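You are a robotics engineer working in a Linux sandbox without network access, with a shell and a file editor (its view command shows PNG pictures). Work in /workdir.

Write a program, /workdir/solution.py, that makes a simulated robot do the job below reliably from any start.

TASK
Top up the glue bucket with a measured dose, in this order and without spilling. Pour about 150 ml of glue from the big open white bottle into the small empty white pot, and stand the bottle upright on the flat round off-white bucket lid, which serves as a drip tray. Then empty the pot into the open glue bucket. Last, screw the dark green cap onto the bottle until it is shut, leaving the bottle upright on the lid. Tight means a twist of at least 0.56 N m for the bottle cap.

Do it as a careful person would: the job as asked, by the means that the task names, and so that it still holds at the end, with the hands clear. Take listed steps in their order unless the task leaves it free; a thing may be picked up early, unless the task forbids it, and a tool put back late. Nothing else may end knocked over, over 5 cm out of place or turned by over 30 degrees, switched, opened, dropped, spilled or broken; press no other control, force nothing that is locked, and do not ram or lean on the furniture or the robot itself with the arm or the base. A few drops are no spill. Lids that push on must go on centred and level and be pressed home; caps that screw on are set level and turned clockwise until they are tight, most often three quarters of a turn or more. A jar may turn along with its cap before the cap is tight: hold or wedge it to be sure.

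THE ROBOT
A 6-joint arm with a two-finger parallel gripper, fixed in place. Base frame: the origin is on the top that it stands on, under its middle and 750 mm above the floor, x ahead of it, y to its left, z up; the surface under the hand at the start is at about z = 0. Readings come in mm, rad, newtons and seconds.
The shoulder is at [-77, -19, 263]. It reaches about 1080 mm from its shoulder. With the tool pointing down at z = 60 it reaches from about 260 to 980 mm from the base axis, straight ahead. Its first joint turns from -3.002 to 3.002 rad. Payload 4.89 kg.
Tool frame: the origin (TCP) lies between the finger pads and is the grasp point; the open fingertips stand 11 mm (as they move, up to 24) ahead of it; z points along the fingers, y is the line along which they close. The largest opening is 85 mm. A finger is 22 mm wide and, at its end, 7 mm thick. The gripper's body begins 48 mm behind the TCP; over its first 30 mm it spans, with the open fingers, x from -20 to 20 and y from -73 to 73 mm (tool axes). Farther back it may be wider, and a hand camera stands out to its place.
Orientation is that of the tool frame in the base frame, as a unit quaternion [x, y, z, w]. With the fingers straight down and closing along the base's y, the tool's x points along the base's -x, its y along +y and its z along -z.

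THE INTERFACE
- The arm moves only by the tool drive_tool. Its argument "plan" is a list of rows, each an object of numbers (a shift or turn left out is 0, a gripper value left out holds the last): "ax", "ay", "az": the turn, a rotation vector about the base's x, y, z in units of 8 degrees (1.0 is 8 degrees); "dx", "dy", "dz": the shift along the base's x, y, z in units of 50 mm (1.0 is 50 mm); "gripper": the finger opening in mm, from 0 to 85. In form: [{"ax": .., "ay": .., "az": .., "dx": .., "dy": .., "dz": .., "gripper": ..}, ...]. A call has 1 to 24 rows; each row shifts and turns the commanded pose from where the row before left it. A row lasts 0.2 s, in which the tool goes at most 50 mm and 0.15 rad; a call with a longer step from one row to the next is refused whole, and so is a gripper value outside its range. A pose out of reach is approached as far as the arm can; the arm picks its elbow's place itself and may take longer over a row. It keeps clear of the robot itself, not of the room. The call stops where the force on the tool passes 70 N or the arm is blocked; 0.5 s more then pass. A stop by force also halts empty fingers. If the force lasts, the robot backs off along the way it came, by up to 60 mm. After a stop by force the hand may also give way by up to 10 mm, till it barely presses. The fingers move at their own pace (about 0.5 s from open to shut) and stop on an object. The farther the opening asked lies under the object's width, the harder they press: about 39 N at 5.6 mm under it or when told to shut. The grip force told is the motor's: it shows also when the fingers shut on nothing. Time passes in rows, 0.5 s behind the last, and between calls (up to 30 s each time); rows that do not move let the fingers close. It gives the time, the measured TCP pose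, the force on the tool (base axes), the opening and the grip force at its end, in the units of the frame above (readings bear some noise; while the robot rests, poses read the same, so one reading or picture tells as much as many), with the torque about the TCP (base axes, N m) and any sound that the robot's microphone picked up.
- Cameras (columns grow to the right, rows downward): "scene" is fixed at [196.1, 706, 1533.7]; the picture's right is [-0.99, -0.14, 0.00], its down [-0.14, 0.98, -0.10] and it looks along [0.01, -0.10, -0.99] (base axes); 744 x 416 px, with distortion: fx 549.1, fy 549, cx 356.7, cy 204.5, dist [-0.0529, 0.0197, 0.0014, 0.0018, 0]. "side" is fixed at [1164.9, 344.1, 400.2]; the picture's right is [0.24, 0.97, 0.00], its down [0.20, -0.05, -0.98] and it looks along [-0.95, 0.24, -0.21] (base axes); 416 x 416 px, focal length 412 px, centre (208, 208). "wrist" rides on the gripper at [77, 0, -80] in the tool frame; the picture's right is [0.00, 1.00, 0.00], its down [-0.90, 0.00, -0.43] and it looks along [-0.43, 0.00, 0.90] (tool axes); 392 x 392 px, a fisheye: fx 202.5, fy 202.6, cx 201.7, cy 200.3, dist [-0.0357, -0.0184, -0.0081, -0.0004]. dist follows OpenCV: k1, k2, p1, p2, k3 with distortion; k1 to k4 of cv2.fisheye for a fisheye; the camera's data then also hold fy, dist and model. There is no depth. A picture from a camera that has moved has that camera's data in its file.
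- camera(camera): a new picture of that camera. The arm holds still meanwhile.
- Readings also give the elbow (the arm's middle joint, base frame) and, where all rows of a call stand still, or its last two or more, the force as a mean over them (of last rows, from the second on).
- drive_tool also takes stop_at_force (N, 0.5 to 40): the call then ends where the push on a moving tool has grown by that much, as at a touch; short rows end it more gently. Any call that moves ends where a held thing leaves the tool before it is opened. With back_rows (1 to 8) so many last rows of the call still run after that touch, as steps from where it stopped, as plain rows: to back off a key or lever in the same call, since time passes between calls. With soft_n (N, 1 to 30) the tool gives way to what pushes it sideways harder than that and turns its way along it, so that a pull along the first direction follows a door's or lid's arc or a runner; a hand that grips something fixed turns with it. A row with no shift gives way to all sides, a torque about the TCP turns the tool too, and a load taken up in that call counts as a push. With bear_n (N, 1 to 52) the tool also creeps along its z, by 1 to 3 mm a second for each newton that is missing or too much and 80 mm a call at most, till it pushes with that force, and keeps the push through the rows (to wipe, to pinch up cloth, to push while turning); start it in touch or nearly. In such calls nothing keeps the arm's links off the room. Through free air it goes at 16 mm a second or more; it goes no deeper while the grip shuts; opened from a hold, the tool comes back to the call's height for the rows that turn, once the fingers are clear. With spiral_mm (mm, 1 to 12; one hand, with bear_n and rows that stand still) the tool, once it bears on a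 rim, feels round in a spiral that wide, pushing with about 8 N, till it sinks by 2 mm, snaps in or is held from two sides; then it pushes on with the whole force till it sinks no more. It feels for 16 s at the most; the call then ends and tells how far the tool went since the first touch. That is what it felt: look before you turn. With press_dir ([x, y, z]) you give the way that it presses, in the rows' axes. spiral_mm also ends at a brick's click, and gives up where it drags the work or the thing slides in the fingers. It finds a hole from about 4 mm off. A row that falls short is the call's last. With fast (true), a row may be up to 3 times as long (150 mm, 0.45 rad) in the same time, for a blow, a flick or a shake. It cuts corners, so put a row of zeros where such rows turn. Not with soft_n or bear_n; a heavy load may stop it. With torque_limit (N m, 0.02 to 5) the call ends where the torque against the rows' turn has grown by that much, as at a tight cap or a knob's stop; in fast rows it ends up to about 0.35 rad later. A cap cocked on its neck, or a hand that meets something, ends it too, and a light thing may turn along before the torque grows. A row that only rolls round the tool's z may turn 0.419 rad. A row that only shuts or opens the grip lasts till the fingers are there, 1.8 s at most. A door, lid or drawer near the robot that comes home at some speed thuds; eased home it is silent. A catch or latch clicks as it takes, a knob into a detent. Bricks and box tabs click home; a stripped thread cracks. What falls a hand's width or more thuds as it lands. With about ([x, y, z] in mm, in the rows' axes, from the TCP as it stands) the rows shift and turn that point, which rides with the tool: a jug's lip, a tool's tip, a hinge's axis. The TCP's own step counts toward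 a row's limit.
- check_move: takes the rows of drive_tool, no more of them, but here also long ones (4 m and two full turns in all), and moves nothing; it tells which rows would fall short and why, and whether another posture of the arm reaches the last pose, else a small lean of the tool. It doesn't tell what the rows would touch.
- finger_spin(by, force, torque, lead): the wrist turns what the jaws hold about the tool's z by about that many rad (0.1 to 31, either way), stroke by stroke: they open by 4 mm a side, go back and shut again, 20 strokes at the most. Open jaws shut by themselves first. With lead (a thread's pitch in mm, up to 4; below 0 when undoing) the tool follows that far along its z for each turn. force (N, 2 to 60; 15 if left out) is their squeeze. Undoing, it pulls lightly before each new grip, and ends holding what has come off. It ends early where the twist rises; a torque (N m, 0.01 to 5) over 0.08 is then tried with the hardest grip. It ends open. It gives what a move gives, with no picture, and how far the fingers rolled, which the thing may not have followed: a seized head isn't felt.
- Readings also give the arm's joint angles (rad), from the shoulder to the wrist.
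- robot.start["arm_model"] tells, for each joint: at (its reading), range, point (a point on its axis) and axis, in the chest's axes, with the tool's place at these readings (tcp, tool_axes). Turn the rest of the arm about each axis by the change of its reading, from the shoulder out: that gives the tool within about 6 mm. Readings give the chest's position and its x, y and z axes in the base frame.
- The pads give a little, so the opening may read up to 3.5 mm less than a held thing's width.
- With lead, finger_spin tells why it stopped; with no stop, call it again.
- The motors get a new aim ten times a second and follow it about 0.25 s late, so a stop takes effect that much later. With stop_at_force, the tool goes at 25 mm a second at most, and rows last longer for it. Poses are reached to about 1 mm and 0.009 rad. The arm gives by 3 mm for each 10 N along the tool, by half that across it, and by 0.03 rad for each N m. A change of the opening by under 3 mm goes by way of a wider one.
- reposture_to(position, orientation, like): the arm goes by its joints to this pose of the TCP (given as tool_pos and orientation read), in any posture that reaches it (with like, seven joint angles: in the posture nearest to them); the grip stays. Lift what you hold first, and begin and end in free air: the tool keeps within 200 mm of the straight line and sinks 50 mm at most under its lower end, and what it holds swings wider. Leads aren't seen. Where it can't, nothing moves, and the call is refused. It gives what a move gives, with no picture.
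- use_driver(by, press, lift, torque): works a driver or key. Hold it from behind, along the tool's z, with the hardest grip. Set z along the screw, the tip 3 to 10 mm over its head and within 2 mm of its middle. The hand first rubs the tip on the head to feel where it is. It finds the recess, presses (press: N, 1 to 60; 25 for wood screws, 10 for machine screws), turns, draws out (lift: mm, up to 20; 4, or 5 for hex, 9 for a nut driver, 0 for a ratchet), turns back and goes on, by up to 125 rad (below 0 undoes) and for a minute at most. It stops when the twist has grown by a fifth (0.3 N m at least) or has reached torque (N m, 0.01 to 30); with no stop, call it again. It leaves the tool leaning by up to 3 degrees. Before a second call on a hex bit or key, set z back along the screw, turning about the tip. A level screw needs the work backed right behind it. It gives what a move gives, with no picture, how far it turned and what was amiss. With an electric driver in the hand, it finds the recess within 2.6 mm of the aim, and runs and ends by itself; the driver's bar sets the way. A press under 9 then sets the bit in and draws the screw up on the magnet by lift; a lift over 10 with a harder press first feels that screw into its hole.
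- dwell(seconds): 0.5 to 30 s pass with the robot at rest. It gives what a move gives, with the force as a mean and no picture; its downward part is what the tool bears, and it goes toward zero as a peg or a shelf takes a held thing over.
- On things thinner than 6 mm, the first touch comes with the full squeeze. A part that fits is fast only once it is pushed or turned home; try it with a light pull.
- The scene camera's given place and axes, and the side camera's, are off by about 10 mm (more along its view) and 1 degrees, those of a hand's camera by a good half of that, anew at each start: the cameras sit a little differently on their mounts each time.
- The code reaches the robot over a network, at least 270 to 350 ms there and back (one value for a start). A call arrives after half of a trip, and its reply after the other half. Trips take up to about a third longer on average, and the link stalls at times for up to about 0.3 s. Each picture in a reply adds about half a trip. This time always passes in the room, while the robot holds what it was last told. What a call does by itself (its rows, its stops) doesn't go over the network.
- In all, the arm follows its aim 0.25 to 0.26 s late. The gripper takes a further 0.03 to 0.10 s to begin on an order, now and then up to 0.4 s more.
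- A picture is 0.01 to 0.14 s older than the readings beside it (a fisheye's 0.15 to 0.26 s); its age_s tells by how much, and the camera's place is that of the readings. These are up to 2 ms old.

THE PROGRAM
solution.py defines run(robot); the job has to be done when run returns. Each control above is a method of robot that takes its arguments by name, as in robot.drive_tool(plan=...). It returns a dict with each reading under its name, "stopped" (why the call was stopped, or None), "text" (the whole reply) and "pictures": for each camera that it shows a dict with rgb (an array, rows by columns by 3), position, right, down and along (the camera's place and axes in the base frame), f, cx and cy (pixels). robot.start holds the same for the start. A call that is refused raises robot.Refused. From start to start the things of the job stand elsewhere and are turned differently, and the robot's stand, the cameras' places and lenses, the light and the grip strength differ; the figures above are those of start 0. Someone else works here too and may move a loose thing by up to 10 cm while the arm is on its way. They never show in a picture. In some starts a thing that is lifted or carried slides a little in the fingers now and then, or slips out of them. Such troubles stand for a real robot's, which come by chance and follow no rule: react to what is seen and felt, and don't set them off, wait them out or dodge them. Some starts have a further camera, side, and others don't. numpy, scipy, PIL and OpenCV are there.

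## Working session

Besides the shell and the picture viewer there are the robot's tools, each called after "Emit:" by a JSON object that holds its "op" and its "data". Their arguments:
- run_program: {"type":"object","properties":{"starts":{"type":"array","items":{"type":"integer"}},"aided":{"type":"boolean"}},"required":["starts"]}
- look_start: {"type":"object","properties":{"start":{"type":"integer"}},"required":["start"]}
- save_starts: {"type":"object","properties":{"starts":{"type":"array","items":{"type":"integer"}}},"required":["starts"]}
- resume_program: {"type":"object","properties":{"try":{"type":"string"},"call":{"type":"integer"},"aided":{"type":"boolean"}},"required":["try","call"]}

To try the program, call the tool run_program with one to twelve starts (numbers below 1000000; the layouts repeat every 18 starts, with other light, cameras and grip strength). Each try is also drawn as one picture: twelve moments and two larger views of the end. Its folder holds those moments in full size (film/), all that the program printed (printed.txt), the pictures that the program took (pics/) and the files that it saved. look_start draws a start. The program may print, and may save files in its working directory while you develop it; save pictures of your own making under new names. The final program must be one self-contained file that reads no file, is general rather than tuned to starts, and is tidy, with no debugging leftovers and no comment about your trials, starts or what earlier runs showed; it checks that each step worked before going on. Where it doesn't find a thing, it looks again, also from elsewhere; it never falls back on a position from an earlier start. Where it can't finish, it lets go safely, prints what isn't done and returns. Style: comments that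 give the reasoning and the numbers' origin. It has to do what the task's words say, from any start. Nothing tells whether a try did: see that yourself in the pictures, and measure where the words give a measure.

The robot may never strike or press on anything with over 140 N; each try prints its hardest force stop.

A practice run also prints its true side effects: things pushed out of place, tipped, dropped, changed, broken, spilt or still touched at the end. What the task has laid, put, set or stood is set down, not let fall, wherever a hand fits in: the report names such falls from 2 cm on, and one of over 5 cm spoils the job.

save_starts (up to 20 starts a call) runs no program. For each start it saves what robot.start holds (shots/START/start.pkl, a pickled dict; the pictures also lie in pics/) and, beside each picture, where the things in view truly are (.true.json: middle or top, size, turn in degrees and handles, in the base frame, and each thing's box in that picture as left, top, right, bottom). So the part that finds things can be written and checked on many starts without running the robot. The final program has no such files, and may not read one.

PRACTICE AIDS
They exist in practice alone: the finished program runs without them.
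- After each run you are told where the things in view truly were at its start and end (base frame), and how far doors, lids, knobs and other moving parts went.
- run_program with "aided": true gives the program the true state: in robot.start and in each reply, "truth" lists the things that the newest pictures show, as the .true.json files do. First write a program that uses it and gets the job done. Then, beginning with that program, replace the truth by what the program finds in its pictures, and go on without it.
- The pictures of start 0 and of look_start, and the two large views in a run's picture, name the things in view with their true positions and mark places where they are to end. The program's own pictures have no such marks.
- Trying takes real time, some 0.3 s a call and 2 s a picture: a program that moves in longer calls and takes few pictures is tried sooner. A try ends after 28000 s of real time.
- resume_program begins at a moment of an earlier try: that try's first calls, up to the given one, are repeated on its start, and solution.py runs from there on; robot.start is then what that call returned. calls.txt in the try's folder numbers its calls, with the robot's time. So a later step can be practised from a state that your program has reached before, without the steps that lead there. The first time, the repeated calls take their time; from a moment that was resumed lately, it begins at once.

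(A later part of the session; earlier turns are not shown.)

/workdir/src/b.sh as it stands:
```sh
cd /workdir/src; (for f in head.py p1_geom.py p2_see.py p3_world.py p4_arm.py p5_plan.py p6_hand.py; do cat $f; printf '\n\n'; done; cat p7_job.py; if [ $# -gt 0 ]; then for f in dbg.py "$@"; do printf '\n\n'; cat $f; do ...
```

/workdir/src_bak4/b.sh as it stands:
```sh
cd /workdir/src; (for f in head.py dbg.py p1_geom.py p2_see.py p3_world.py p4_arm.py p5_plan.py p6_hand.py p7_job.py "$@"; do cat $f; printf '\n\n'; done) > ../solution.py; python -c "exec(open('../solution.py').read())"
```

```bash
cd /workdir/src; cat p5_plan.py; cat xd.py dbg.py
```

```text
# ---------------------------------------------------------------- planning

MARGIN = 6.0  # least gap round the arm's balls, which are generous themselves
STAND_OFF = 110.0  # from so far back the wrist camera has a grip's place in its middle
LIFT = 19.0  # things are carried this low, so that one that slips out stays upright
HEADINGS = rad(np.arange(0, 360, 10.0))


class Grip(NamedTuple):
    """How a thing is held by a hand that points toward some heading."""
    thing: Thing
    lean: float  # of the fingers toward the heading
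    bank: float  # of the hand about the heading
    left: float  # TCP from the thing's axis
    over: float  # TCP from the thing's foot
    opening: float  # on the way in and out
    width: float  # read when it is held
    girth: float  # radius to keep free round the thing while it is carried

    def pose(self, foot, toward):
        return Pose(foot + self.left * heading(toward + np.pi / 2) + self.over * UP,
                    turn(self.bank * heading(toward)) @ leaning(toward, self.lean))

    def stance(self, pose):
        """The reverse: the held thing's foot and the heading."""
        plain = self.pose(np.zeros(3), 0.0)
        turned = pose.R @ plain.R.T
        return pose.p - turned @ plain.p, bearing(turned[:, 0])

    def room(self, world, poses):
        return world.room(solve(poses), self.width, self.thing)

    def room_to_take(self, world, foot, toward):
        pose = self.pose(foot, toward)
        return world.room(solve(line(pose.backed(STAND_OFF + 20), pose, 20)), self.opening, self.thing)


# The bottle is wider than the gripper opens, so it is held by its 22 mm long
# neck. Leaning 60 degrees, the pads' lower edge just clears the shoulder.
NECK_GRIP = Grip(BOTTLE, rad(60), 0.0, 0.0, 232.5, 85, 38, 62)
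# So is the pot. Its wall, which slopes by 0.1 rad, is pinched at one side, where
# the inner finger stays out of the glue as it runs to the lip.
WALL_GRIPS = [Grip(POT, rad(45), -0.1 * side, 49.5 * side, 82, 36, 7, 67) for side in (1, -1)]
# Shut on the cap, the fingertips stand 22 mm ahead of the TCP, 2 mm over the bench.
CAP_GRIP = Grip(CAP, 0.0, 0.0, 0.0, 24, 70, 43.6, 60)
# Close beside something tall, the hand has to lean away from it.
CAP_GRIPS = [CAP_GRIP] + [CAP_GRIP._replace(lean=rad(lean), over=26.5) for lean in (30, -30)]

# A kilogram of glue would twist the bottle's neck out of the fingers, so it is
# tipped over the bucket's rim as a rest, with its foot 50 mm deep in the bucket.
REST = 87.0  # the rim's inner radius
FOOT_IN_BUCKET = 140.0
POUR_REACH = 293.0  # bucket to pot: the mouth ends 275 mm out, and the stream falls a little ahead
STEEPEST = 94.0  # degrees
POT_TILT = 110.0  # degrees; the pot's lower wall then slopes down by 26


def bottle_over(bucket, toward):
    """The foot of the bottle as it hangs in the bucket's mouth, 20 mm clear of the rim."""
    return bucket + (REST - BOTTLE.radius - 20) * heading(toward) + FOOT_IN_BUCKET * UP


def bottle_tipped(bucket, toward, degrees):
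    ahead = heading(toward)
    upright = NECK_GRIP.pose(bottle_over(bucket, toward) + 20 * ahead, toward)
    rim = bucket + REST * ahead + BUCKET.height * UP
    return [upright.turned(np.cross(UP, ahead) * rad(d), rim) for d in degrees]


def pot_over(bucket, toward):
    """The pot's foot before it is tipped: its far lip is 10 mm past the
    bucket's middle, and it is 31 mm over the rim, in case it slides."""
    return bucket + (10 - POT.radius) * heading(toward) + (BUCKET.height + 31) * UP


def pot_tipped(grip, bucket, toward, degrees):
    """The pot turns about its far lip, which sinks as the pot's foot rises."""
    foot = pot_over(bucket, toward)
    lip = foot + POT.radius * heading(toward) + POT.height * UP
    return [grip.pose(foot, toward).turned(np.cross(UP, heading(toward)) * rad(d), lip)
            .shifted(-POT.height * (1 - max(np.cos(rad(d)), 0.1)) * UP) for d in degrees]


def cap_turning(middle, toward, side):
    """The hand's poses as it turns the cap by a quarter about the line between the
    pads. It leans from 55 to -35 degrees, as its body and its camera allow. The
    cap sits by the fingertips' corner that is lowest when it lies flat: `side` is
    -1 where it begins flat, and 1 where it ends flat."""
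    leans = [leaning(toward, lean) for lean in rad(np.linspace(55, -35, 13))]
    return [Pose(middle - R @ (6.5 * side, 0, 17.5), R) for R in leans]


def plan_travel(world, start, goal):
    """Postures for the empty hand from one posture to another. The arm is
    raised at either end, so that the hand crosses over all that someone might
    move meanwhile, and farther where the way isn't free."""
    def raised(q):
        by = np.array([0, 0.1, 0.2, 0.3, 0.4, 0.55, 0.75, 1.0])
        shoulder = np.minimum(by, max(q[1] + 0.2, 0))  # farther back than -0.2 rad is the post
        options = q - np.outer(shoulder, [0, 1, -1, 0, 0, 0]) - np.outer(by, [0, 0, 1, 1, 0, 0])
        return list(enumerate(options[forward(options)[0][:, 2] > BOTTLE.height + 45]))

    need = min(MARGIN, world.room(start[None], 85) - 1)
    for (_, up), (_, down) in sorted(product(raised(start), raised(goal)), key=lambda pair: pair[0][0] + pair[1][0]):
        path = joint_path([start, up, down, goal])
        if world.room(path, 85) >= need:
            return path
    return None


def carrying_height(world, grip, girth, feet):
    """Over tall things, 12 mm more allow for a slide in the fingers."""
    ground = world.ground(girth, grip.thing)(feet)
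    return ground + LIFT + 12 * (ground > 50)


def plan_route(world, grip, start, goal):
    """The cheapest way to carry a thing from one stance (foot, heading) to
    another: short, roomy, and round what is in the way rather than over it.
    A heading of None is free. Gives the cost, the feet and the headings."""
    (first, first_toward), (last, last_toward) = start, goal
    along = bearing(last - first)
    steps = max(round(level_gap(first, last) / 30), 1)
    side = 8  # nodes, 30 mm apart, beside the straight way and beyond its ends
    lengthwise = np.concatenate([np.arange(-side, 0) * 30.0, np.linspace(0, level_gap(first, last), steps + 1),
                                 level_gap(first, last) + np.arange(1, side + 1) * 30.0])
    a, b, towards = np.meshgrid(lengthwise, np.arange(-side, side + 1) * 30.0,
                                HEADINGS + (last_toward or 0), indexing="ij")
    nodes, towards = np.arange(a.size).reshape(a.shape), towards.ravel()
    feet = first * FLAT + np.outer(a, heading(along)) + np.outer(b, heading(along + np.pi / 2))
    feet[:, 2] = carrying_height(world, grip, grip.girth + 10, feet)
    q = solve(grip.pose(feet, towards))
    rooms = world.rooms(q, grip.width, grip.thing)
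    toll = feet[:, 2] / LIFT + (25 / np.maximum(rooms, MARGIN)) ** 2 + world.off_bench(feet) / 30
    toll[rooms <= MARGIN] = np.inf

    def ends(candidates, foot, toward):
        """Cost of beginning or ending with each heading."""
        if toward is not None:
            return np.where(abs(wrap(towards[candidates] - toward)) < rad(5.01), 1.0, np.inf)
        room = np.array([grip.room_to_take(world, foot, t) for t in towards[candidates]])
        return np.where(room > MARGIN, 6000 / np.maximum(room, MARGIN), np.inf)

    firsts, lasts = nodes[side, side], nodes[side + steps, side]
    source = nodes.size
    edges = [(np.full(len(firsts), source), firsts, ends(firsts, first, first_toward))]
    for step in product((-1, 0, 1), repeat=3):
        if step > (0, 0, 0):  # each pair of neighbours once; only the headings wrap round
            one, other = nodes[1:-1, 1:-1].ravel(), np.roll(nodes, step, (0, 1, 2))[1:-1, 1:-1].ravel()
            swing = abs(q[one] - q[other]).max(1)
            cost = (np.hypot(level_gap(feet[one], feet[other]), 80 * swing)) * (toll[one] + toll[other]) / 2
            edges.append((one, other, np.where(swing < 0.8, cost, np.inf)))
    one, other, cost = (np.concatenate(part) for part in zip(*edges))
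    use = np.isfinite(cost)
    graph = sparse.csr_matrix((cost[use], (one[use], other[use])), shape=(source + 1, source + 1))
    costs, before = dijkstra(graph, directed=False, indices=source, return_predecessors=True)
    costs = costs[lasts] + ends(lasts, last, last_toward)
    way = [lasts[costs.argmin()]]
    if np.isinf(costs.min()):
        return np.inf, None, None
    while before[way[0]] != source:
        way.insert(0, before[way[0]])
    return costs.min(), feet[way], np.unwrap(towards[way])


def along_route(world, grip, start, feet, towards):
    """Poses from a stance along a route, with its corners rounded. The thing
    rises before a step and sinks after it. It stays under the route's generous
    heights if the arm has room for that."""
    track = np.column_stack([feet * FLAT, towards])
    track[1:-1] = (track[:-2] + 2 * track[1:-1] + track[2:]) / 4
    track[0] = *(start[0] * FLAT), start[1]

    def carried_at(heights):
        poses = [grip.pose(*start)]
        for k in range(1, len(track)):
            for node in track[k - 1:k + 1]:
                pose = grip.pose(node[:3] + max(heights[k - 1:k + 1]) * UP, node[3])
                if norm(pose.p - poses[-1].p) > 0.01 or norm(pose.R - poses[-1].R) > 0.001:
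                    poses += line(poses[-1], pose, 31, 0.1)
        return poses[1:]

    low = carrying_height(world, grip, grip.girth, track[:, :3])
    return max(carried_at(low), carried_at(np.maximum(low, feet[:, 2])),
               key=lambda poses: min(grip.room(world, poses), MARGIN))


def pour_room(world, toward):
    """How much room there is for pouring from the bucket's rim toward a heading."""
    bucket = world.places[BUCKET]
    under = bucket + np.linspace(0, POUR_REACH, 12)[:, None] * heading(toward)
    if (ndimage.map_coordinates(world.heights, world.cell_of(under), order=0) > FOOT_IN_BUCKET).any():
        return -1000
    above = NECK_GRIP.pose(bottle_over(bucket, toward) + 80 * UP, toward)
    return NECK_GRIP.room(world, [above] + bottle_tipped(bucket, toward, np.linspace(0, STEEPEST, 24)))


def plan_pour(world):
    """The pot's place for the pour: on bare bench, where the arm has most room."""
    towards = rad(np.arange(0, 360, 3.0))
    spots = world.places[BUCKET] + POUR_REACH * heading(towards)
    tight, wide = (world.ground(POT.radius + gap, POT)(spots) for gap in (13, 35))
    near_lid = level_gap(spots, world.places[LID]) < LID.radius + POT.radius + 10
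    options = []
    for k in np.flatnonzero((tight <= 10) & ~near_lid):  # 10 mm: flat wrappers, bearable but not liked
        room = pour_room(world, towards[k])
        if room >= MARGIN:
            options.append((min(room, 40) - 1.5 * tight[k] - 0.5 * min(wide[k], 16), k))
    if not options:
        raise Trouble("no free place for the pot beside the bucket")
    return spots[max(options)[1]]


def plan_emptying(world):
    """The roomiest few grips and stances for tipping the pot into the bucket."""
    bucket = world.places[BUCKET]
    clutter = world.ground(POT.radius + 20, POT)
    options = []
    for grip, toward in product(WALL_GRIPS, HEADINGS):
        foot = pot_over(bucket, toward)
        room = grip.room(world, pot_tipped(grip, bucket, toward, np.linspace(0, POT_TILT, 20)))
        if room >= MARGIN and clutter(foot[None])[0] <= foot[2] - 20:
            options.append((room, grip, (foot, toward)))
    options.sort(key=lambda option: -option[0])
    return [option[1:] for option in options[:8] if option[0] >= min(0.6 * options[0][0], 25)]


def plan_turning(world):
    """The nearest place on bare bench where the cap can be turned over, and the
    heading for it. Where it lies already, less room will do."""
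    here = world.places[CAP]
    spots = grid(here, 450, 30).reshape(-1, 3)
    # The bench may end right behind the things, but not within a hand's width beside them.
    on_bench = world.off_bench(spots) <= 70 * (norm(spots, axis=1) < norm(world.places[LID]) + LID.radius)
    spots = spots[on_bench & (world.ground(70, CAP)(spots) == 0)]
    options = [(spot, 12) for spot in spots[level_gap(spots, here).argsort()]]
    if world.ground(60, CAP)(here[None])[0] == 0:
        options.insert(0, (here, MARGIN))
    for spot, need in options:
        room, toward = max((min(CAP_GRIP.room(world, cap_turning(spot + 10 * UP, toward, -1)),
                                CAP_GRIP.room_to_take(world, spot, toward)), toward) for toward in HEADINGS)
        if room > need:
            return spot, toward
    raise Trouble("no room to turn the cap over")
# debugging overlay
import sys as _sys
_T = {'t': 0.0, 'truth': {}}
_NM = {'glue bucket': 'bucket', 'bucket lid': 'lid', 'glue pot': 'pot', 'glue refill bottle': 'bottle'}
def _caller():
    f = _sys._getframe(2); out = []
    while f and len(out) < 3:
        if f.f_code.co_name not in ('follow', 'attempt', '<listcomp>', 'run', '<module>', 'w'): out.append(f.f_code.co_name)
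        if f.f_code.co_name == 'run': break
        f = f.f_back
    return '<'.join(out)
def _note(r):
    _T['t'] = r.get('time', _T['t'])
    if r.get('truth') and r.get('pictures'):
        _T['truth'] = {_NM.get(x['name'], 'cap' if x['name'].endswith('cap') else x['name'][:10]): x for x in r['truth']}
def _tr(n):
    x = _T['truth'].get(n)
    return '' if x is None else 'T%s y%s t%s' % (x['centre'], x.get('yaw'), x.get('tilt'))
_read = Arm.read
def read(self, r): _note(r); _read(self, r)
Arm.read = read
def picture(self, camera):
    r = self.robot.camera(camera=camera); _note(r); return r['pictures'][camera]
Arm.picture = picture
_att = Arm.attempt
def attempt(self, poses, opening=None, **o):
    s = _att(self, poses, opening, **o)
    log('%.0f' % _T['t'], _caller(), len(poses), o or '', 'p', self.pose.p.round(1), 'F', self.force.round(1), 'T', self.torque, 'w', self.width, 'q6 %.2f' % self.q[5], ('STOP ' + s[:90]) if s else '')
    return s
Arm.attempt = attempt
_rest = Arm.rest
def rest(self, t):
    _rest(self, t); log('%.0f' % _T['t'], 'rest', t, self.force, self.torque, self.width)
Arm.rest = rest
_fit = best_fit
def best_fit(view, thing, place):
    _T['fit'] = _fit(view, thing, place); return _T['fit']
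_spot = Worker.spot
def spot(self, thing, view, *a, **k):
    p = _spot(self, thing, view, *a, **k); f = _T['fit']
    if f.share > 0.3: log('     spot', thing.name, 'fish' if view.fisheye else 'scene', f.place.round(1), 'd', (f.place - self.world.places[thing])[:2].round(1), 'sh %.2f r %.1f' % (f.share, f.radius), 'ok' if p is not None else 'no', _tr(thing.name))
    return p
Worker.spot = spot
_tip = Job.tip_bottle
def tip_bottle(self, bucket, toward, peak):
    log('TIP peak %.2f brink %.2f poured %.1f' % (peak, self.brink, self.poured)); _tip(self, bucket, toward, peak)
Job.tip_bottle = tip_bottle
_lg = Worker.let_go
def let_go(self):
    self.look(); log('   truth', {n: _tr(n) for n in _T['truth'] if n in ('pot', 'bottle', 'cap', 'lid', 'bucket')}); self.look('scene'); log('   truth', {n: _tr(n) for n in _T['truth'] if n in ('pot', 'bottle', 'cap', 'lid', 'bucket')}); _lg(self)
Worker.let_go = let_go
np.set_printoptions(precision=2, suppress=True, linewidth=200)
def log(*a): print('#', *a, flush=True)
```

```bash
cd /workdir/src; cat p6_hand.py
```

```text
# ---------------------------------------------------- looking and handling

class Worker:
    """Finding, taking, carrying and setting down."""

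    def __init__(self, robot):
        self.arm = Arm(robot)
        self.world = World()
        self.first_scene = (robot.start["pictures"]["scene"], self.arm.q)
        self.held = None  # the Grip in use
        self.trail = []  # the poses through which the held thing has come

    def look(self, camera="wrist"):
        return self.world.view(self.arm.picture(camera))

    def travel(self, pose, opening=85):
        self.travel_to(solve([pose])[0], opening)

    def travel_to(self, q, opening=85):
        path = None if np.isnan(q).any() else plan_travel(self.world, self.arm.q, q)
        if path is None:
            raise Trouble("no free way for the hand")
        self.arm.aim = self.arm.pose
        self.arm.follow(poses_of(path), opening)

    def glide(self, pose):
        """A short move, with or without a thing, that may roll the hand far."""
        q = solve([self.arm.aim, pose])
        path = None if np.isnan(q).any() else joint_path(q)
        if path is None or self.world.room(path, self.arm.width, CAP) < 0:
            raise Trouble("no room to turn the hand")
        (self.carry if self.held else self.arm.follow)(poses_of(path))

    def survey(self):
        """Find the five things, calibrate the cameras and map the clutter."""
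        scene = self.world.view(self.first_scene[0])
        hint = search([scene], LID, SHOULDER * FLAT, 1100, 3.5)[0]
        # From 540 mm up, four quarter turns of the hand show all within 500 mm.
        for swing in (0, 0.5, -0.5, 1.1, -1.1):
            toward = np.clip(wrap(bearing(hint - SHOULDER) + swing), -1.4, 2.9)
            spot = SHOULDER * FLAT + 600 * heading(toward)
            q = solve([Pose(spot + 540 * UP, leaning(toward))])[0]
            shots = []
            for q[5] in np.array([-3, -1, 1, 3]) * np.pi / 4 * (1 if self.arm.q[5] < 0 else -1):
                self.travel_to(q)
                shots.append((self.look(), self.arm.q))
            sightings = self.find_all([view for view, _ in shots], scene, spot)
            if sightings:
                break
        else:
            raise Trouble("the things of the job are not all to be seen")
        shots += [(scene, self.first_scene[1]), (self.look("scene"), self.arm.q)]
        # Two more views from over the bucket show the room round it.
        for pose in self.over(BUCKET, 290):
            self.travel(pose)
            shots.append((self.look(), self.arm.q))
            sightings += self.sightings([shots[-1][0]], THINGS)
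        self.world.calibrate(sightings)
        for view, q in shots:
            self.world.carve(self.world.view(view.picture), q)
        self.world.settle()

    def find_all(self, views, scene, spot):
        """Each thing found improves the calibration, which sharpens the search
        for the next. Gives the sightings, or None if a thing is missing."""
        world = self.world
        world.places.clear()
        sightings = []
        for thing in THINGS:
            if sightings:
                world.places[thing], _ = search(views, thing, spot, 560, 3.5, world.others(thing))
            else:  # the views don't agree well enough yet to be laid over each other
                world.places[thing] = np.median([search([v], thing, spot, 450, 4)[0] for v in views], 0)
            seen = self.sightings(views + [scene], [thing])
            if len(seen) < 2:
                print("Looking for the %s from elsewhere." % thing.name)
                world.places.clear()
                return None
            sightings += seen
            world.calibrate(sightings)
            for view in views:
                view.correct(world.mounts[1])
        return sightings

    def sightings(self, views, things):
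        found = []
        for view, thing in product(views, things):
            place, score = search([view], thing, self.world.places[thing], 25 if view.fisheye else 50, 2.5)
            fit = best_fit(view, thing, place)
            if score > 0.35 and fit.share > 0.6:
                found.append((view, thing, view.local(fit.place + thing.rings[0][0] * UP)))
        return found

    def over(self, thing, height):
        """Two poses over a thing, with the camera on opposite sides of it."""
        out = (self.world.places[thing] - SHOULDER) * FLAT
        z = self.world.places[thing][2] + thing.height + height
        # Any nearer, the elbow meets the post; any farther, it is stretched.
        radius = np.clip(norm(out), 430, np.interp(z, [90, 240, 330, 400, 550], [905, 880, 850, 815, 700]))
        place = SHOULDER * FLAT + radius * out / norm(out) + z * UP
        towards = bearing(out) + np.array([1, -1]) * np.pi / 2
        poses = [Pose(place - 35 * heading(toward), leaning(toward)) for toward in towards]
        return sorted(poses, key=lambda pose: abs(solve([pose])[0, 5] - self.arm.q[5]))

    def spot(self, thing, view, reach=130, share=0.45):
        """Where a view shows at least a share of a thing's outline near its last place, or None."""
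        place, score = search([view], thing, self.world.places[thing], reach, 2.5, self.world.others(thing))
        fit = best_fit(view, thing, place)
        # Dark gaps and the bottle's mouth look half like the cap, but are fainter or of another size.
        alike = score > (0.55 if thing is CAP else 0.3) and abs(fit.radius / thing.rings[0][1] - 1) < 0.13
        return fit.place if alike and fit.share > share else None

    def seek(self, thing):
        """Find a thing that isn't to be seen from where the hand is."""
        print("Looking for the %s from elsewhere." % thing.name)
        for height, reach in ((200, 150), (290, 300), (400, 450)):
            for pose in self.over(thing, height):
                try:
                    self.travel(pose)
                except Trouble:
                    continue
                for camera in ("wrist", "scene"):
                    place = self.spot(thing, self.look(camera), reach, 0.6)
                    if place is not None:
                        return place
        raise Trouble("the %s isn't to be seen standing anywhere near" % thing.name)

    def locate(self, thing):
        """Look where a thing stands now."""
        place = self.spot(thing, self.look())
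        self.world.put(thing, self.seek(thing) if place is None else place)
        return self.world.places[thing]

    def measure(self, thing):
        """Place a thing that the hand is over to a millimetre: what is left of
        the camera's error cancels between views from opposite sides."""
        places = []
        for pose in self.over(thing, 55):
            self.glide(pose)
            places.append(self.spot(thing, self.look(), share=0.5))
            if places[-1] is None:
                raise Trouble("the %s isn't to be seen under the hand" % thing.name)
        self.world.places[thing] = np.mean(places, 0)
        return self.world.places[thing]

    def review(self, things):
        """Check on things from where the hand is. One that is hidden counts as
        unmoved; one that has been moved calls for a new plan."""
        views = [self.look(), self.look("scene")]
        moved = []
        for thing in things:
            places = [place for view in views if (place := self.spot(thing, view, share=0.65)) is not None]
            if places and level_gap(np.array(places), self.world.places[thing]).min() > 9:
                self.world.put(thing, places[0])
                moved.append(thing.name)
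        return moved

    def expect(self, things):
        moved = self.review(things)
        if moved:
            raise Trouble("the %s has been moved" % " and the ".join(moved))

    def take(self, options):
        """Grasp a thing for the cheapest of the options (grip, goal stance).
        Gives that goal and the poses that lead to it."""
        world, thing = self.world, options[0][0].thing
        foot = world.places[thing]
        plans = [(*plan_route(world, grip, (foot, None), goal), grip, goal) for grip, goal in options]
        for _, feet, towards, grip, goal in sorted(plans, key=lambda plan: plan[0]):
            if feet is not None and grip.room(world, along_route(world, grip, (foot, towards[0]), feet, towards)) > 2:
                self.approach(grip, towards[0])
                self.grasp(grip, towards[0])
                return goal, along_route(world, grip, self.stance(), feet, towards)
        raise Trouble("no way to take and carry the %s" % thing.name)

    def approach(self, grip, toward):
        """Bring the open fingers near a thing, looking twice on the way."""
        world, thing = self.world, grip.thing
        foot = world.places[thing]
        stand_off = grip.pose(foot, toward).backed(STAND_OFF)
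        self.travel(stand_off, grip.opening)
        self.expect([other for other, _ in world.others(thing)])
        for _ in range(2):
            place = self.spot(thing, self.look())
            if place is None or level_gap(place, foot) > 15:
                self.arm.go(stand_off)
                world.put(thing, self.seek(thing) if place is None else place)
                raise Trouble("the %s isn't where it was" % thing.name)
            world.put(thing, place)
            self.arm.settle(grip.pose(place, toward).backed(55))

    def grasp(self, grip, toward):
        arm, name = self.arm, grip.thing.name
        pose = grip.pose(self.world.places[grip.thing], toward)
        self.held, self.trail = grip, []
        if arm.touch(pose, 6, 15):
            if grip.thing is not CAP or norm(arm.pose.p - pose.p) > 9:
                raise Trouble("the fingers met something on their way to the %s" % name)
            pose = arm.pose.backed(3)  # a fingertip is on something flat beside the cap
        arm.settle(pose)
        arm.grip(0)
        if not self.holding():
            raise Trouble("the fingers have not got the %s" % name)
        self.trail = [pose]

    def holding(self):
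        return self.held is not None and abs(self.arm.width - self.held.width) < 4

    def stance(self):
        return self.held.stance(self.arm.aim)

    def carry(self, poses):
        """Move the held thing through poses, and note how far it came."""
        try:
            self.arm.follow(poses)
        finally:
            if poses:
                gaps = [norm(pose.p - self.arm.aim.p) + 100 * norm(pose.R - self.arm.aim.R) for pose in poses]
                self.trail += poses[:np.argmin(gaps) + 1]
        if not self.holding():
            raise Trouble("the %s has slipped" % self.held.thing.name)

    def back_out(self, whole=False):
        """Take the held thing back along its trail till it is low over even
        ground, or the whole way."""
        poses = []
        while len(self.trail) > 1:
            poses += line(poses[-1] if poses else self.arm.aim, self.trail.pop(), 31, 0.1)
            if not whole and self.can_stand(poses[-1]):
                self.trail.append(poses[-1])
                break
        self.arm.follow(poses)

    def can_stand(self, pose):
        foot = self.held.stance(pose)[0]
        return foot[2] < LIFT + 11 and self.world.even(self.held.thing, foot)

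    def check_slide(self):
        """Feel for the ground under the held thing. A heavy one creeps down in
        the fingers by 4 mm and bends the arm by 2; more is a slide."""
        carried, (foot, toward) = self.arm.aim, self.stance()
        if self.arm.touch(self.held.pose(self.world.under(foot) + 9 * UP, toward), 4, 3):
            raise Trouble("the %s has slid down in the fingers" % self.held.thing.name)
        self.arm.go(carried)

    def set_down(self):
        """Lower the held thing till it stands, and let go of it."""
        arm = self.arm
        foot, _ = self.stance()
        if not arm.touch(arm.aim.shifted(-(foot[2] + 8) * UP), 4, 3):
            raise Trouble("the %s met no ground" % self.held.thing.name)
        arm.go(arm.aim.shifted(-1.5 * UP))  # the rest of its weight, at 0.3 mm for each N
        self.release()

    def release(self):
        arm, grip = self.arm, self.held
        self.world.put(grip.thing, self.stance()[0])
        self.held = None
        if arm.width < 2:  # what has slipped out may stand right beside the fingers
            arm.retreat(arm.aim.shifted(40 * UP))
        arm.grip(grip.opening)
        arm.retreat(arm.aim.backed(STAND_OFF))
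        self.locate(grip.thing)

    def let_go(self):
        """After trouble: set down what is held, if need be where it was taken
        from, and draw the hand back."""
        for whole in (False, True, True):
            try:
                if self.held and self.trail and self.arm.width > self.held.width / 2:
                    self.back_out(whole)
                    self.set_down()
                elif self.held:
                    self.release()
            except Trouble as trouble:
                print("Trouble in letting go: %s." % trouble)
```

```bash
cd /workdir/src; cat p7_job.py
```

```text
# --------------------------------------------------------------------- job

DOSE = 150.0  # ml
ENOUGH = 139.0  # a tip is sure only to 7 ml, so a smaller one would bring the dose no nearer
NEWTONS_PER_ML = 0.01354  # sodium silicate glue, by the label: 1.38 g/ml
# A brisk tip, held for 1.8 s, lets out 0.52 of the glue that stands over the
# mouth's lower edge. That is 43 ml for each degree beyond the brink.
BRINK = 84.9  # degrees, for the bottle as it is filled
ML_PER_DEGREE = 43.0
SHARE_PER_TIP = 0.52
EMPTY_POT = 0.3  # N

CAP_SHUT = 13.0  # mm that the cap sinks over the mouth: 10 till its thread takes, then 3 in 260 degrees
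SCREWING = 20.0  # N; about half of what makes the cap slide in the fingers
TIGHT = 0.56  # N m
# There is no second hand to hold the bottle, so it is wedged against the lid:
# its foot bears 0.0085 N m for each N on it. Its own 9 N and a push just under
# the robot's stop at 70 N make that 0.64 N m.
WEDGE = 66.0
TIP_OPENING, TIP_REACH = 24.0, 23.5  # the fingertips then stand near the cap's edge, so far ahead of the TCP


class Job(Worker):
    """The steps of the job. Each can be begun again after trouble."""

    def __init__(self, robot):
        super().__init__(robot)
        self.full_weight = None
        self.poured = 0.0
        self.brink = BRINK
        self.emptied = False
        self.cap_tried = False
        self.cap_shut = False
        self.cap_tight = False

    def weigh(self, seconds=30):
        """The force reading's grain of 0.5 N averages out to 0.03 N, or 2 ml, in 30 s."""
        self.arm.rest(seconds)
        return -self.arm.force[2]

    def pour_heading(self):
        """The heading from the bucket to the pot, if the pot stands right for the pour."""
        reach = self.world.places[POT] - self.world.places[BUCKET]
        if abs(norm(reach) - POUR_REACH) < 14 and pour_room(self.world, bearing(reach)) > MARGIN - 3:
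            return bearing(reach)
        return None

    def fetch_pot(self):
        if self.pour_heading() is None:
            spot = plan_pour(self.world)
            self.carry(self.take([(grip, (spot, None)) for grip in WALL_GRIPS])[1])
            self.set_down()

    def fill_pot(self):
        if self.poured > ENOUGH:
            return
        self.fetch_pot()
        toward, bucket = self.pour_heading(), self.world.places[BUCKET]
        if toward is None:
            raise Trouble("the pot doesn't stand where the stream will fall")
        (foot, _), poses = self.take([(NECK_GRIP, (bottle_over(bucket, toward), toward))])
        low = 1 + max([k for k, pose in enumerate(poses) if self.can_stand(pose)], default=0)
        self.carry(poses[:low])
        self.check_slide()
        self.expect([BUCKET, POT])
        self.carry(poses[low:])
        hanging = NECK_GRIP.pose(foot, toward)
        if self.arm.touch(hanging, 6, 15):
            raise Trouble("the bottle met the bucket")
        self.arm.settle(hanging)
        self.dose(bucket, toward, hanging)

    def dose(self, bucket, toward, hanging):
        """Pour in short tips, and weigh the hanging bottle between them."""
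        if self.full_weight is None:
            self.full_weight = self.weigh()
        for _ in range(8):
            self.check_aim(bucket + POUR_REACH * heading(toward))
            wanted = min(0.9 * (DOSE - self.poured), 100)  # rather short: none can be taken back
            peak = min(self.brink + (self.poured + wanted / SHARE_PER_TIP) / ML_PER_DEGREE, STEEPEST)
            self.tip_bottle(bucket, toward, peak)
            self.arm.go(hanging, 7)
            self.arm.rest(1)
            before, self.poured = self.poured, (self.full_weight - self.weigh()) / NEWTONS_PER_ML
            if self.poured > ENOUGH:
                print("Poured %.0f ml." % self.poured)
                return
            if self.poured - before > 10:
                self.brink = peak - (before + (self.poured - before) / SHARE_PER_TIP) / ML_PER_DEGREE
            else:
                self.brink += 0.7
        raise Trouble("only %.0f ml have come out" % self.poured)

    def check_aim(self, target):
        """No tip without the bottle in hand and the pot in sight under the stream."""
        place = self.spot(POT, self.look())
        if place is None:
            place = self.spot(POT, self.look("scene"), share=0.6)
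        if place is not None:
            self.world.put(POT, place)
        if place is None or level_gap(place, target) > 20:
            raise Trouble("the pot isn't where the stream will fall")
        if not self.holding():
            raise Trouble("the bottle has slipped")

    def tip_bottle(self, bucket, toward, peak):
        """Up to the peak, hold and back out of the flow in one call, so that the
        network's delays don't change the dose."""
        arm = self.arm
        arm.go(bottle_tipped(bucket, toward, [0])[0], 7)
        try:
            arm.follow(bottle_tipped(bucket, toward, np.linspace(0, 45, 13)[1:]))
            arm.follow(bottle_tipped(bucket, toward, [*np.linspace(45, peak, 13)[1:], *[peak] * 9,
                                                      *(peak - 3.7 * np.arange(1, 4))]))
        finally:
            if arm.width > NECK_GRIP.width / 2:
                tilt = np.degrees(norm(turn_between(leaning(toward, NECK_GRIP.lean), arm.aim.R)))
                arm.follow(bottle_tipped(bucket, toward, np.linspace(tilt, 0, int(tilt / 3.7) + 2)[1:]))

    def on_lid(self):
        return level_gap(self.world.places[BOTTLE], self.world.places[LID]) < 40

    def place_on_lid(self):
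        """The lid's middle, or a little nearer if the hand can't reach over that."""
        out = self.world.places[LID] - SHOULDER * FLAT
        return self.world.places[LID] - np.clip(norm(out) - 855, 0, 28) * out / norm(out) + LID.height * UP

    def stand_bottle(self):
        if self.held:
            self.back_out()
            self.check_slide()
        elif self.on_lid():
            return
        else:
            self.carry(self.take([(NECK_GRIP, (self.place_on_lid(), None))])[1])
        for _ in range(3):
            self.review([LID])
            if level_gap(self.stance()[0], self.place_on_lid()) < 5:
                break
            _, feet, towards = plan_route(self.world, NECK_GRIP, self.stance(), (self.place_on_lid(), None))
            if feet is None:
                raise Trouble("no way to the lid with this grip")
            self.carry(along_route(self.world, NECK_GRIP, self.stance(), feet, towards))
        self.set_down()
        self.review([LID])
        if not self.on_lid():
            raise Trouble("the bottle doesn't stand in the lid's middle")

    def empty_pot(self):
        if self.emptied:
            return
        bucket = self.world.places[BUCKET]
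        options = plan_emptying(self.world)
        if not options:
            raise Trouble("no room to tip the pot over the bucket")
        (foot, toward), poses = self.take(options)
        grip = self.held
        self.carry(poses[:1])
        self.expect([BUCKET])
        self.carry(poses[1:])
        self.arm.settle(grip.pose(foot, toward))
        self.carry(pot_tipped(grip, bucket, toward, np.linspace(0, POT_TILT, 25)[1:]))
        for _ in range(8):
            if self.weigh(5) < EMPTY_POT + 0.15:
                break
        else:
            raise Trouble("the pot doesn't run empty")
        self.arm.rest(5)  # the last drops
        self.emptied = True
        self.back_out(whole=True)
        self.set_down()

    def close_bottle(self):
        if self.world.places[CAP][2] < BOTTLE.height / 2:
            self.stand_bottle()
            if self.cap_tried:
                self.right_cap()
            self.cap_tried = True
            self.put_cap_on()
        if not self.cap_shut:
            self.screw_cap()
        if not self.cap_tight:
            self.tighten_cap()
        self.review([LID])
        if level_gap(self.world.places[BOTTLE], self.world.places[LID]) > LID.radius - BOTTLE.radius:
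            raise Trouble("the shut bottle doesn't stand wholly on the lid")

    def right_cap(self):
        """A cap that has fallen may lie in a tight place, or either way up."""
        world = self.world
        self.locate(CAP)
        for _ in range(6):
            room, toward = max((CAP_GRIP.room_to_take(world, world.places[CAP], t), t) for t in HEADINGS)
            if room > MARGIN and self.cap_lies_top_up(toward):
                return
            spot, toward = plan_turning(world)
            if level_gap(spot, world.places[CAP]) > 0:
                self.carry(self.take([(grip, (spot, None)) for grip in CAP_GRIPS])[1])
                self.set_down()
            else:
                print("Turning the cap over.")
                self.approach(CAP_GRIP, toward)
                self.turn_cap(world.places[CAP], toward)
        raise Trouble("the cap doesn't come to lie top up")

    def cap_lies_top_up(self, toward):
        """The cap's hollow is felt more surely than it is seen."""
        arm = self.arm
        self.approach(CAP_GRIP, toward)
        foot, above = self.world.places[CAP], arm.aim
        arm.grip(0)
        top_up = arm.touch(CAP_GRIP.pose(foot + CAP.height / 2 * UP, toward), 3, 3)
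        arm.go(above)
        arm.grip(CAP_GRIP.opening)
        return top_up

    def turn_cap(self, foot, toward):
        """Two quarter turns. Between them the cap stands on its edge, and the
        barely opened fingers keep it from rolling away."""
        arm = self.arm
        flat, on_edge, clear = (foot + z * UP for z in (CAP.height / 2, CAP.radius, 30))
        try:
            arm.go(cap_turning(flat, toward, -1)[0].backed(40))
            for side, start, end in ((-1, flat, on_edge), (1, on_edge, flat)):
                arm.settle(cap_turning(start, toward, side)[0])
                arm.grip(0)
                arm.follow(cap_turning(clear, toward, side))
                arm.touch(cap_turning(end, toward, side)[-1].shifted(-3 * UP), 3, 2)
                arm.grip(52)
                if side < 0:
                    arm.follow(cap_turning(on_edge, toward, 1)[::-1])
        finally:
            arm.grip(CAP_GRIP.opening)
            arm.retreat(arm.aim.backed(50))
            arm.go(CAP_GRIP.pose(foot, toward).backed(STAND_OFF))
        self.locate(CAP)

    def put_cap_on(self):
        """The mouth is measured first, so that the cap's way is short."""
        self.travel(self.over(BOTTLE, 55)[0], CAP_GRIP.opening)
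        self.measure(BOTTLE)
        self.carry(self.take([(CAP_GRIP, CAP_GRIP.stance(hover)) for hover in self.over(BOTTLE, 55)])[1])
        place = self.spot(BOTTLE, self.look(), share=0.6)
        sure = place is not None and level_gap(place, self.world.places[BOTTLE]) < 4
        for _ in range(3):
            if not sure:
                self.measure(BOTTLE)
            if not self.on_lid():
                raise Trouble("the bottle has been moved off the lid")
            if self.hook_cap(self.world.places[BOTTLE] + BOTTLE.height * UP):
                return
            sure = False
        raise Trouble("the cap doesn't go over the neck")

    def hook_cap(self, mouth):
        """The cap has only a millimetre of play, and the light bottle follows a cap
        that is rubbed over its rim. So one edge of the cap is dipped beside the
        neck and draws it to the middle; the cap is level again before it sinks to
        the thread. That forgives 4 mm. Tells whether it is left sitting there."""
        arm = self.arm
        toward = self.stance()[1]
        low_side, level = -heading(toward), CAP_GRIP.pose(mouth, toward)
        tilt = np.cross(UP, low_side) * rad(20)
        tilted = level.turned(tilt, mouth).shifted(7.5 * low_side)
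        seated = False
        try:
            self.carry(line(arm.aim, tilted.shifted(24 * UP), 20))
            arm.settle(tilted.shifted(16 * UP))
            if arm.touch(tilted.shifted(-10 * UP), 2.5, 2):
                felt = (arm.pose.p - tilted.p) * UP  # takes in a slide of the cap in the fingers
                hooked = tilted.shifted(felt + UP - 10 * low_side)
                arm.follow(line(arm.aim, hooked, 2.5)
                           + [hooked.turned(-tilt * k / 8, mouth + 16 * low_side - 6 * UP) for k in range(1, 9)])
                arm.go(Pose(level.p * FLAT + arm.aim.p * UP, level.R), 2)
                # The neck takes in 10 mm, of which the tilted cap had gone 0 to 4.
                seated = arm.touch(level.shifted(felt - 16 * UP), 3, 2) and (level.p + felt - arm.pose.p)[2] > 3
        finally:
            if seated or not self.holding():  # a cap that has slipped out here is looked for on the neck first
                self.world.places[CAP], self.held = mouth - CAP_SHUT * UP, None
                arm.grip(CAP_GRIP.opening)
            arm.retreat(Pose(arm.aim.p * FLAT + (level.p[2] + 30) * UP, arm.aim.R), 10)
        return self.held is None

    def cap_on_bottle(self):
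        """The foot of the cap on the bottle, measured anew."""
        world = self.world
        if level_gap(self.arm.pose.p, world.places[CAP]) > 60:
            self.travel(self.over(CAP, 55)[0], CAP_GRIP.opening)
        try:
            world.put(BOTTLE, self.measure(CAP))
        except Trouble:
            if self.spot(BOTTLE, self.look(), share=0.6) is not None:  # its mouth is bare
                world.put(CAP, world.places[CAP])
                self.cap_shut = False
            raise
        return world.places[CAP]

    def upright_at(self, foot):
        """The hand's pose for a cap at `foot`, at the hand's present heading."""
        return CAP_GRIP.pose(foot, CAP_GRIP.stance(self.arm.aim)[1])

    def screw_cap(self):
        """Turn the cap till the bottle turns along. With the push on it, that
        takes 0.25 N m, while the thread drags with 0.07."""
        arm = self.arm
        foot = self.cap_on_bottle()
        for _ in range(3):
            above = self.upright_at(foot + 30 * UP)
            arm.go(above)
            arm.follow([above.rolled(back) for back in np.linspace(0, -2.75 - arm.q[5], 16)[1:]])  # the wrist turns 3 rad either way
            try:
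                arm.settle(self.upright_at(foot + 2 * UP))
                arm.grip(0)
                for roll in [0] * 2 + [0.69] * 8:
                    if abs(arm.width - CAP_GRIP.width) > 4:
                        raise Trouble("the fingers have not got the cap")
                    arm.push(SCREWING, roll)
                    if arm.torque[2] > 0.16:
                        self.cap_shut = True
                        return
            finally:
                arm.retreat(arm.pose, 4)  # takes off the push
                arm.grip(CAP_GRIP.opening)
                arm.retreat(self.upright_at(foot + 30 * UP))
        raise Trouble("the cap doesn't shut")

    def tighten_cap(self):
        """The cap would slide through the fingers under the wedging push, so the
        fingertips push and turn on its top."""
        arm = self.arm
        pose = Pose(self.cap_on_bottle() + (CAP.height + TIP_REACH) * UP, arm.aim.R)
        arm.grip(TIP_OPENING)
        try:
            arm.settle(pose.shifted(12 * UP))
            if not arm.touch(pose.shifted(-6 * UP), 3, 2):
                raise Trouble("the fingertips met no cap")
            if arm.pose.p[2] > pose.p[2] + 2.5:
                self.cap_shut = False
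                raise Trouble("the cap stands too high")
            for force in (18, 36, 54):  # by steps, so that side forces don't rock the bottle
                arm.push(force)
            twists = [self.twist_cap() for _ in range(4)]
            while len(twists) < 8 and np.mean(sorted(twists)[-3:]) < TIGHT + 0.02:
                twists.append(self.twist_cap())
        finally:
            arm.retreat(Pose(pose.p + 8 * UP, arm.pose.R), 5)
            arm.grip(CAP_GRIP.opening)
            arm.retreat(Pose(pose.p + 30 * UP, arm.aim.R))
        twist = np.mean(sorted(twists)[-3:])  # a single reading has a grain of 0.025 N m
        if twist < TIGHT + 0.02:
            raise Trouble("the cap took only %.2f N m" % twist)
        self.cap_tight = True
        print("Tightened the cap with %.2f N m." % twist)

    def twist_cap(self):
        """Turn by 5 degrees under the full push. Gives the twist that is left a
        quarter of a second later, which is a tenth under its peak."""
        arm = self.arm
        for _ in range(8):
            arm.push(WEDGE)
            if arm.width > TIP_OPENING + 6.5:  # the push alone spreads them by 4 mm
                raise Trouble("a fingertip is sliding off the cap")
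            if arm.force[2] > WEDGE - 3:
                break
        arm.follow(line(arm.aim, arm.aim.rolled(0.09), angle=0.031))
        return arm.torque[2]


def run(robot):
    job = Job(robot)
    steps = [("find the things", job.survey),
             ("pour 150 ml into the pot", job.fill_pot),
             ("stand the bottle on the lid", job.stand_bottle),
             ("empty the pot into the bucket", job.empty_pot),
             ("screw the cap on tight", job.close_bottle)]
    for number, (what, step) in enumerate(steps):
        for _ in range(12):
            try:
                step()
                break
            except Trouble as trouble:
                print("Trouble while trying to %s: %s." % (what, trouble))
                job.let_go()
        else:
            print("Not done: %s." % "; ".join(what for what, _ in steps[number:]))
            return
    job.arm.attempt(line(job.arm.aim, job.arm.aim.backed(60)), 85)
    print("Done.")
```

```bash
cd /workdir/src; bash b.sh; cat t24.py tr.py t9.py tw.py; ls ../runs | tail -30; ls ../runs/047_start115
```

```text
exec(open('tr.py').read())
import sys
for r in sys.argv[1:]:
    k=replay(r); w=k.world; b=w.places[BUCKET]; print(r,b)
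    for d in range(0,360,3):
        t=rad(d); s=(b+POUR_REACH*heading(t))[None]
        ti,wi=w.ground(68,POT)(s)[0],w.ground(90,POT)(s)[0]
        if ti<=30:
            q=solve(bottle_tipped(b,t,np.linspace(0,94,24)))
            print(d,s[0,:2].round(),'tight',ti,'wide',wi,'lidgap %.0f'%(level_gap(s[0],w.places[LID])-156),'room %.0f'%pour_room(w,t),'post %.0f'%beyond(POST,forward(np.nan_to_num(q))[2][:,2]).min())
# rebuild the surveyed world of a run from its saved pictures
exec(open('tl.py').read()+open('p3_world.py').read()+open('p4_arm.py').read()+open('p5_plan.py').read()+open('p6_hand.py').read())
np.set_printoptions(linewidth=220,suppress=True,precision=1)
def q_of(pic):
    C=np.column_stack([pic[k] for k in ('right','down','along')])
    M=np.array([[0,1,0],[-.9,0,-.43],[-.43,0,.9]]).T; u,_,vt=np.linalg.svd(M); M=u@vt
    R=C@M.T; p=np.array(pic['position'])-R@(77,0,-80)
    return solve([Pose(p,R)])[0]
def replay(run):
    fs=sorted(glob.glob(f'../runs/{run}/pics/*.png'))
    first={k:loadpic(f'../runs/{run}/pics/000_{k}.png') for k in ('scene','wrist')}
    rest=[f for f in fs if not f.split('/')[-1].startswith('000')]
    class A:
        q=q_of(first['wrist'])
        def picture(s,cam):
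            f=rest.pop(0); assert cam in f,(cam,f); p=loadpic(f)
            for k in ('position','right','down','along'): p[k]=np.array(p[k])
            if cam=='wrist': s.q=q_of(p)
            return p
    w=Worker.__new__(Worker); w.arm=A(); w.world=World()
    for k in ('position','right','down','along'): first['scene'][k]=np.array(first['scene'][k])
    w.first_scene=(first['scene'],w.arm.q); w.travel=w.travel_to=lambda *a,**k:None
    w.survey(); return w
def hmap(world,f):
    h=world.heights; im=cv2.applyColorMap(np.uint8(np.clip(h/375*255,0,255)),cv2.COLORMAP_JET); im[h==0]=(255,255,255); im[(h>0)&(h<=10)]=(200,200,200)
    for t,p in world.places.items():
        c=world.cell_of(p); cv2.circle(im,(int(c[1]),int(c[0])),int(t.radius/CELL),(0,0,0),1)
    im=cv2.resize(im[::-1].transpose(1,0,2).copy(),None,fx=4,fy=4,interpolation=cv2.INTER_NEAREST); cv2.imwrite(f,im); return im
exec(open('tw.py').read())
import sys
def show(w,g,start,goal):
    c,f,t=plan_route(w,g,start,goal)
    if f is None: return 'NONE %s'%g.thing.name
    P=along_route(w,g,(start[0],t[0]),f,t); z=[g.stance(p)[0][2] for p in P]
    return '%s c%d take %d(%d) goal %d rows %d zmax %d high %d room %d'%(g.thing.name,c,np.degrees(t[0]),g.room_to_take(w,start[0],t[0]),np.degrees(t[-1]),len(P),max(z),sum(np.array(z)>35),g.room(w,P))
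for s in map(int,sys.argv[1:]) if sys.argv[1:] else range(18):
    t0=time.time(); w=world(s); b=w.places[BUCKET]
    S=plan_pour(w); u=bearing(S-b); print(s,'u %.0f room %.0f'%(np.degrees(u),pour_room(w,u)))
    print('   ',[show(w,g,(w.places[POT],None),(S,None)) for g in WALL_GRIPS]); w.places[POT]=S
    print('   ',show(w,NECK_GRIP,(w.places[BOTTLE],None),(bottle_over(b,u),u)),'|',show(w,NECK_GRIP,(bottle_over(b,u),u),(w.places[LID]+9*UP,None)))
    w.put(BOTTLE,w.places[LID]); E=plan_emptying(w); g,goal=E[0]
    print('   ',show(w,g,(S,None),goal),round(g.room(w,pot_tipped(g,b,goal[1],np.linspace(0,110,20)))),'|',show(w,CAP_GRIP,(w.places[CAP],None),(w.places[BOTTLE]+238*UP,None)),'%.1fs'%(time.time()-t0))
exec(open('tl.py').read()+open('p3_world.py').read()+open('p4_arm.py').read()+open('p5_plan.py').read())
np.set_printoptions(linewidth=220,suppress=True)
def world(s):
    src={1:1,16:16}.get(s,2)
    pl,h=pickle.load(open(f'../runs/029_start{src}/world.pkl','rb')); st,T=load(s)
    w=World(); old=dict(pl); sh=T['glue bucket']-old['bucket']
    h=np.where(h==110,0,h); h=ndimage.shift(h,sh[:2]/CELL,order=0)
    h=np.where((abs(w.cells[...,0])<150)&(abs(w.cells[...,1])<175),110,h)
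    w.set_heights(h)
    for t in THINGS: w.places[t]=T[NM[t.name]].copy() if t.name in NM else old['cap']+np.round(sh/50)*50
    w.bench=ConvexHull([(0,0)]+[p[:2] for p in w.places.values()]).equations
    return w
038_start20
039_start20
039_start38
040_start2
040_start20
041_start16
041_start5
042_start16
043_start16
044_start11
044_start8
045_start16
046_start14
046_start15
046_start17
046_start2
047_start108
047_start109
047_start110
047_start111
047_start112
047_start113
047_start114
047_start115
047_start116
047_start117
047_start118
047_start119
048_start1
048_start7
calls.txt
film
film.png
pics
printed.txt
solution.py
```

Emit:
{"op": "look_start", "data": {"start": 115}}

```text
time: 0.0
tool_pos: [142.3, 414.6, 539.3]
orientation: [0.0, 1.0, 0.0, 0.0]
force: [-0.2, 0.4, -1.1]
ft_torque: [-0.02, -0.01, 0.02]
grip_width: 85.0
finger_force: 0.0
joint angles: [1.052, -0.185, 0.0, 1.496, 1.311, 1.571, 1.052]
elbow: [15.5, -62.0, 680.8]
chest position: [-0.2, 0.1, 263.0]
chest axes: [[1.0, 0.0, 0.0], [0.0, 1.0, 0.0], [0.0, 0.0, 1.0]]
pictures: runs/049_start115/pics/000_scene.png, runs/049_start115/pics/000_wrist.png, runs/049_start115/pics/000_side.png
```

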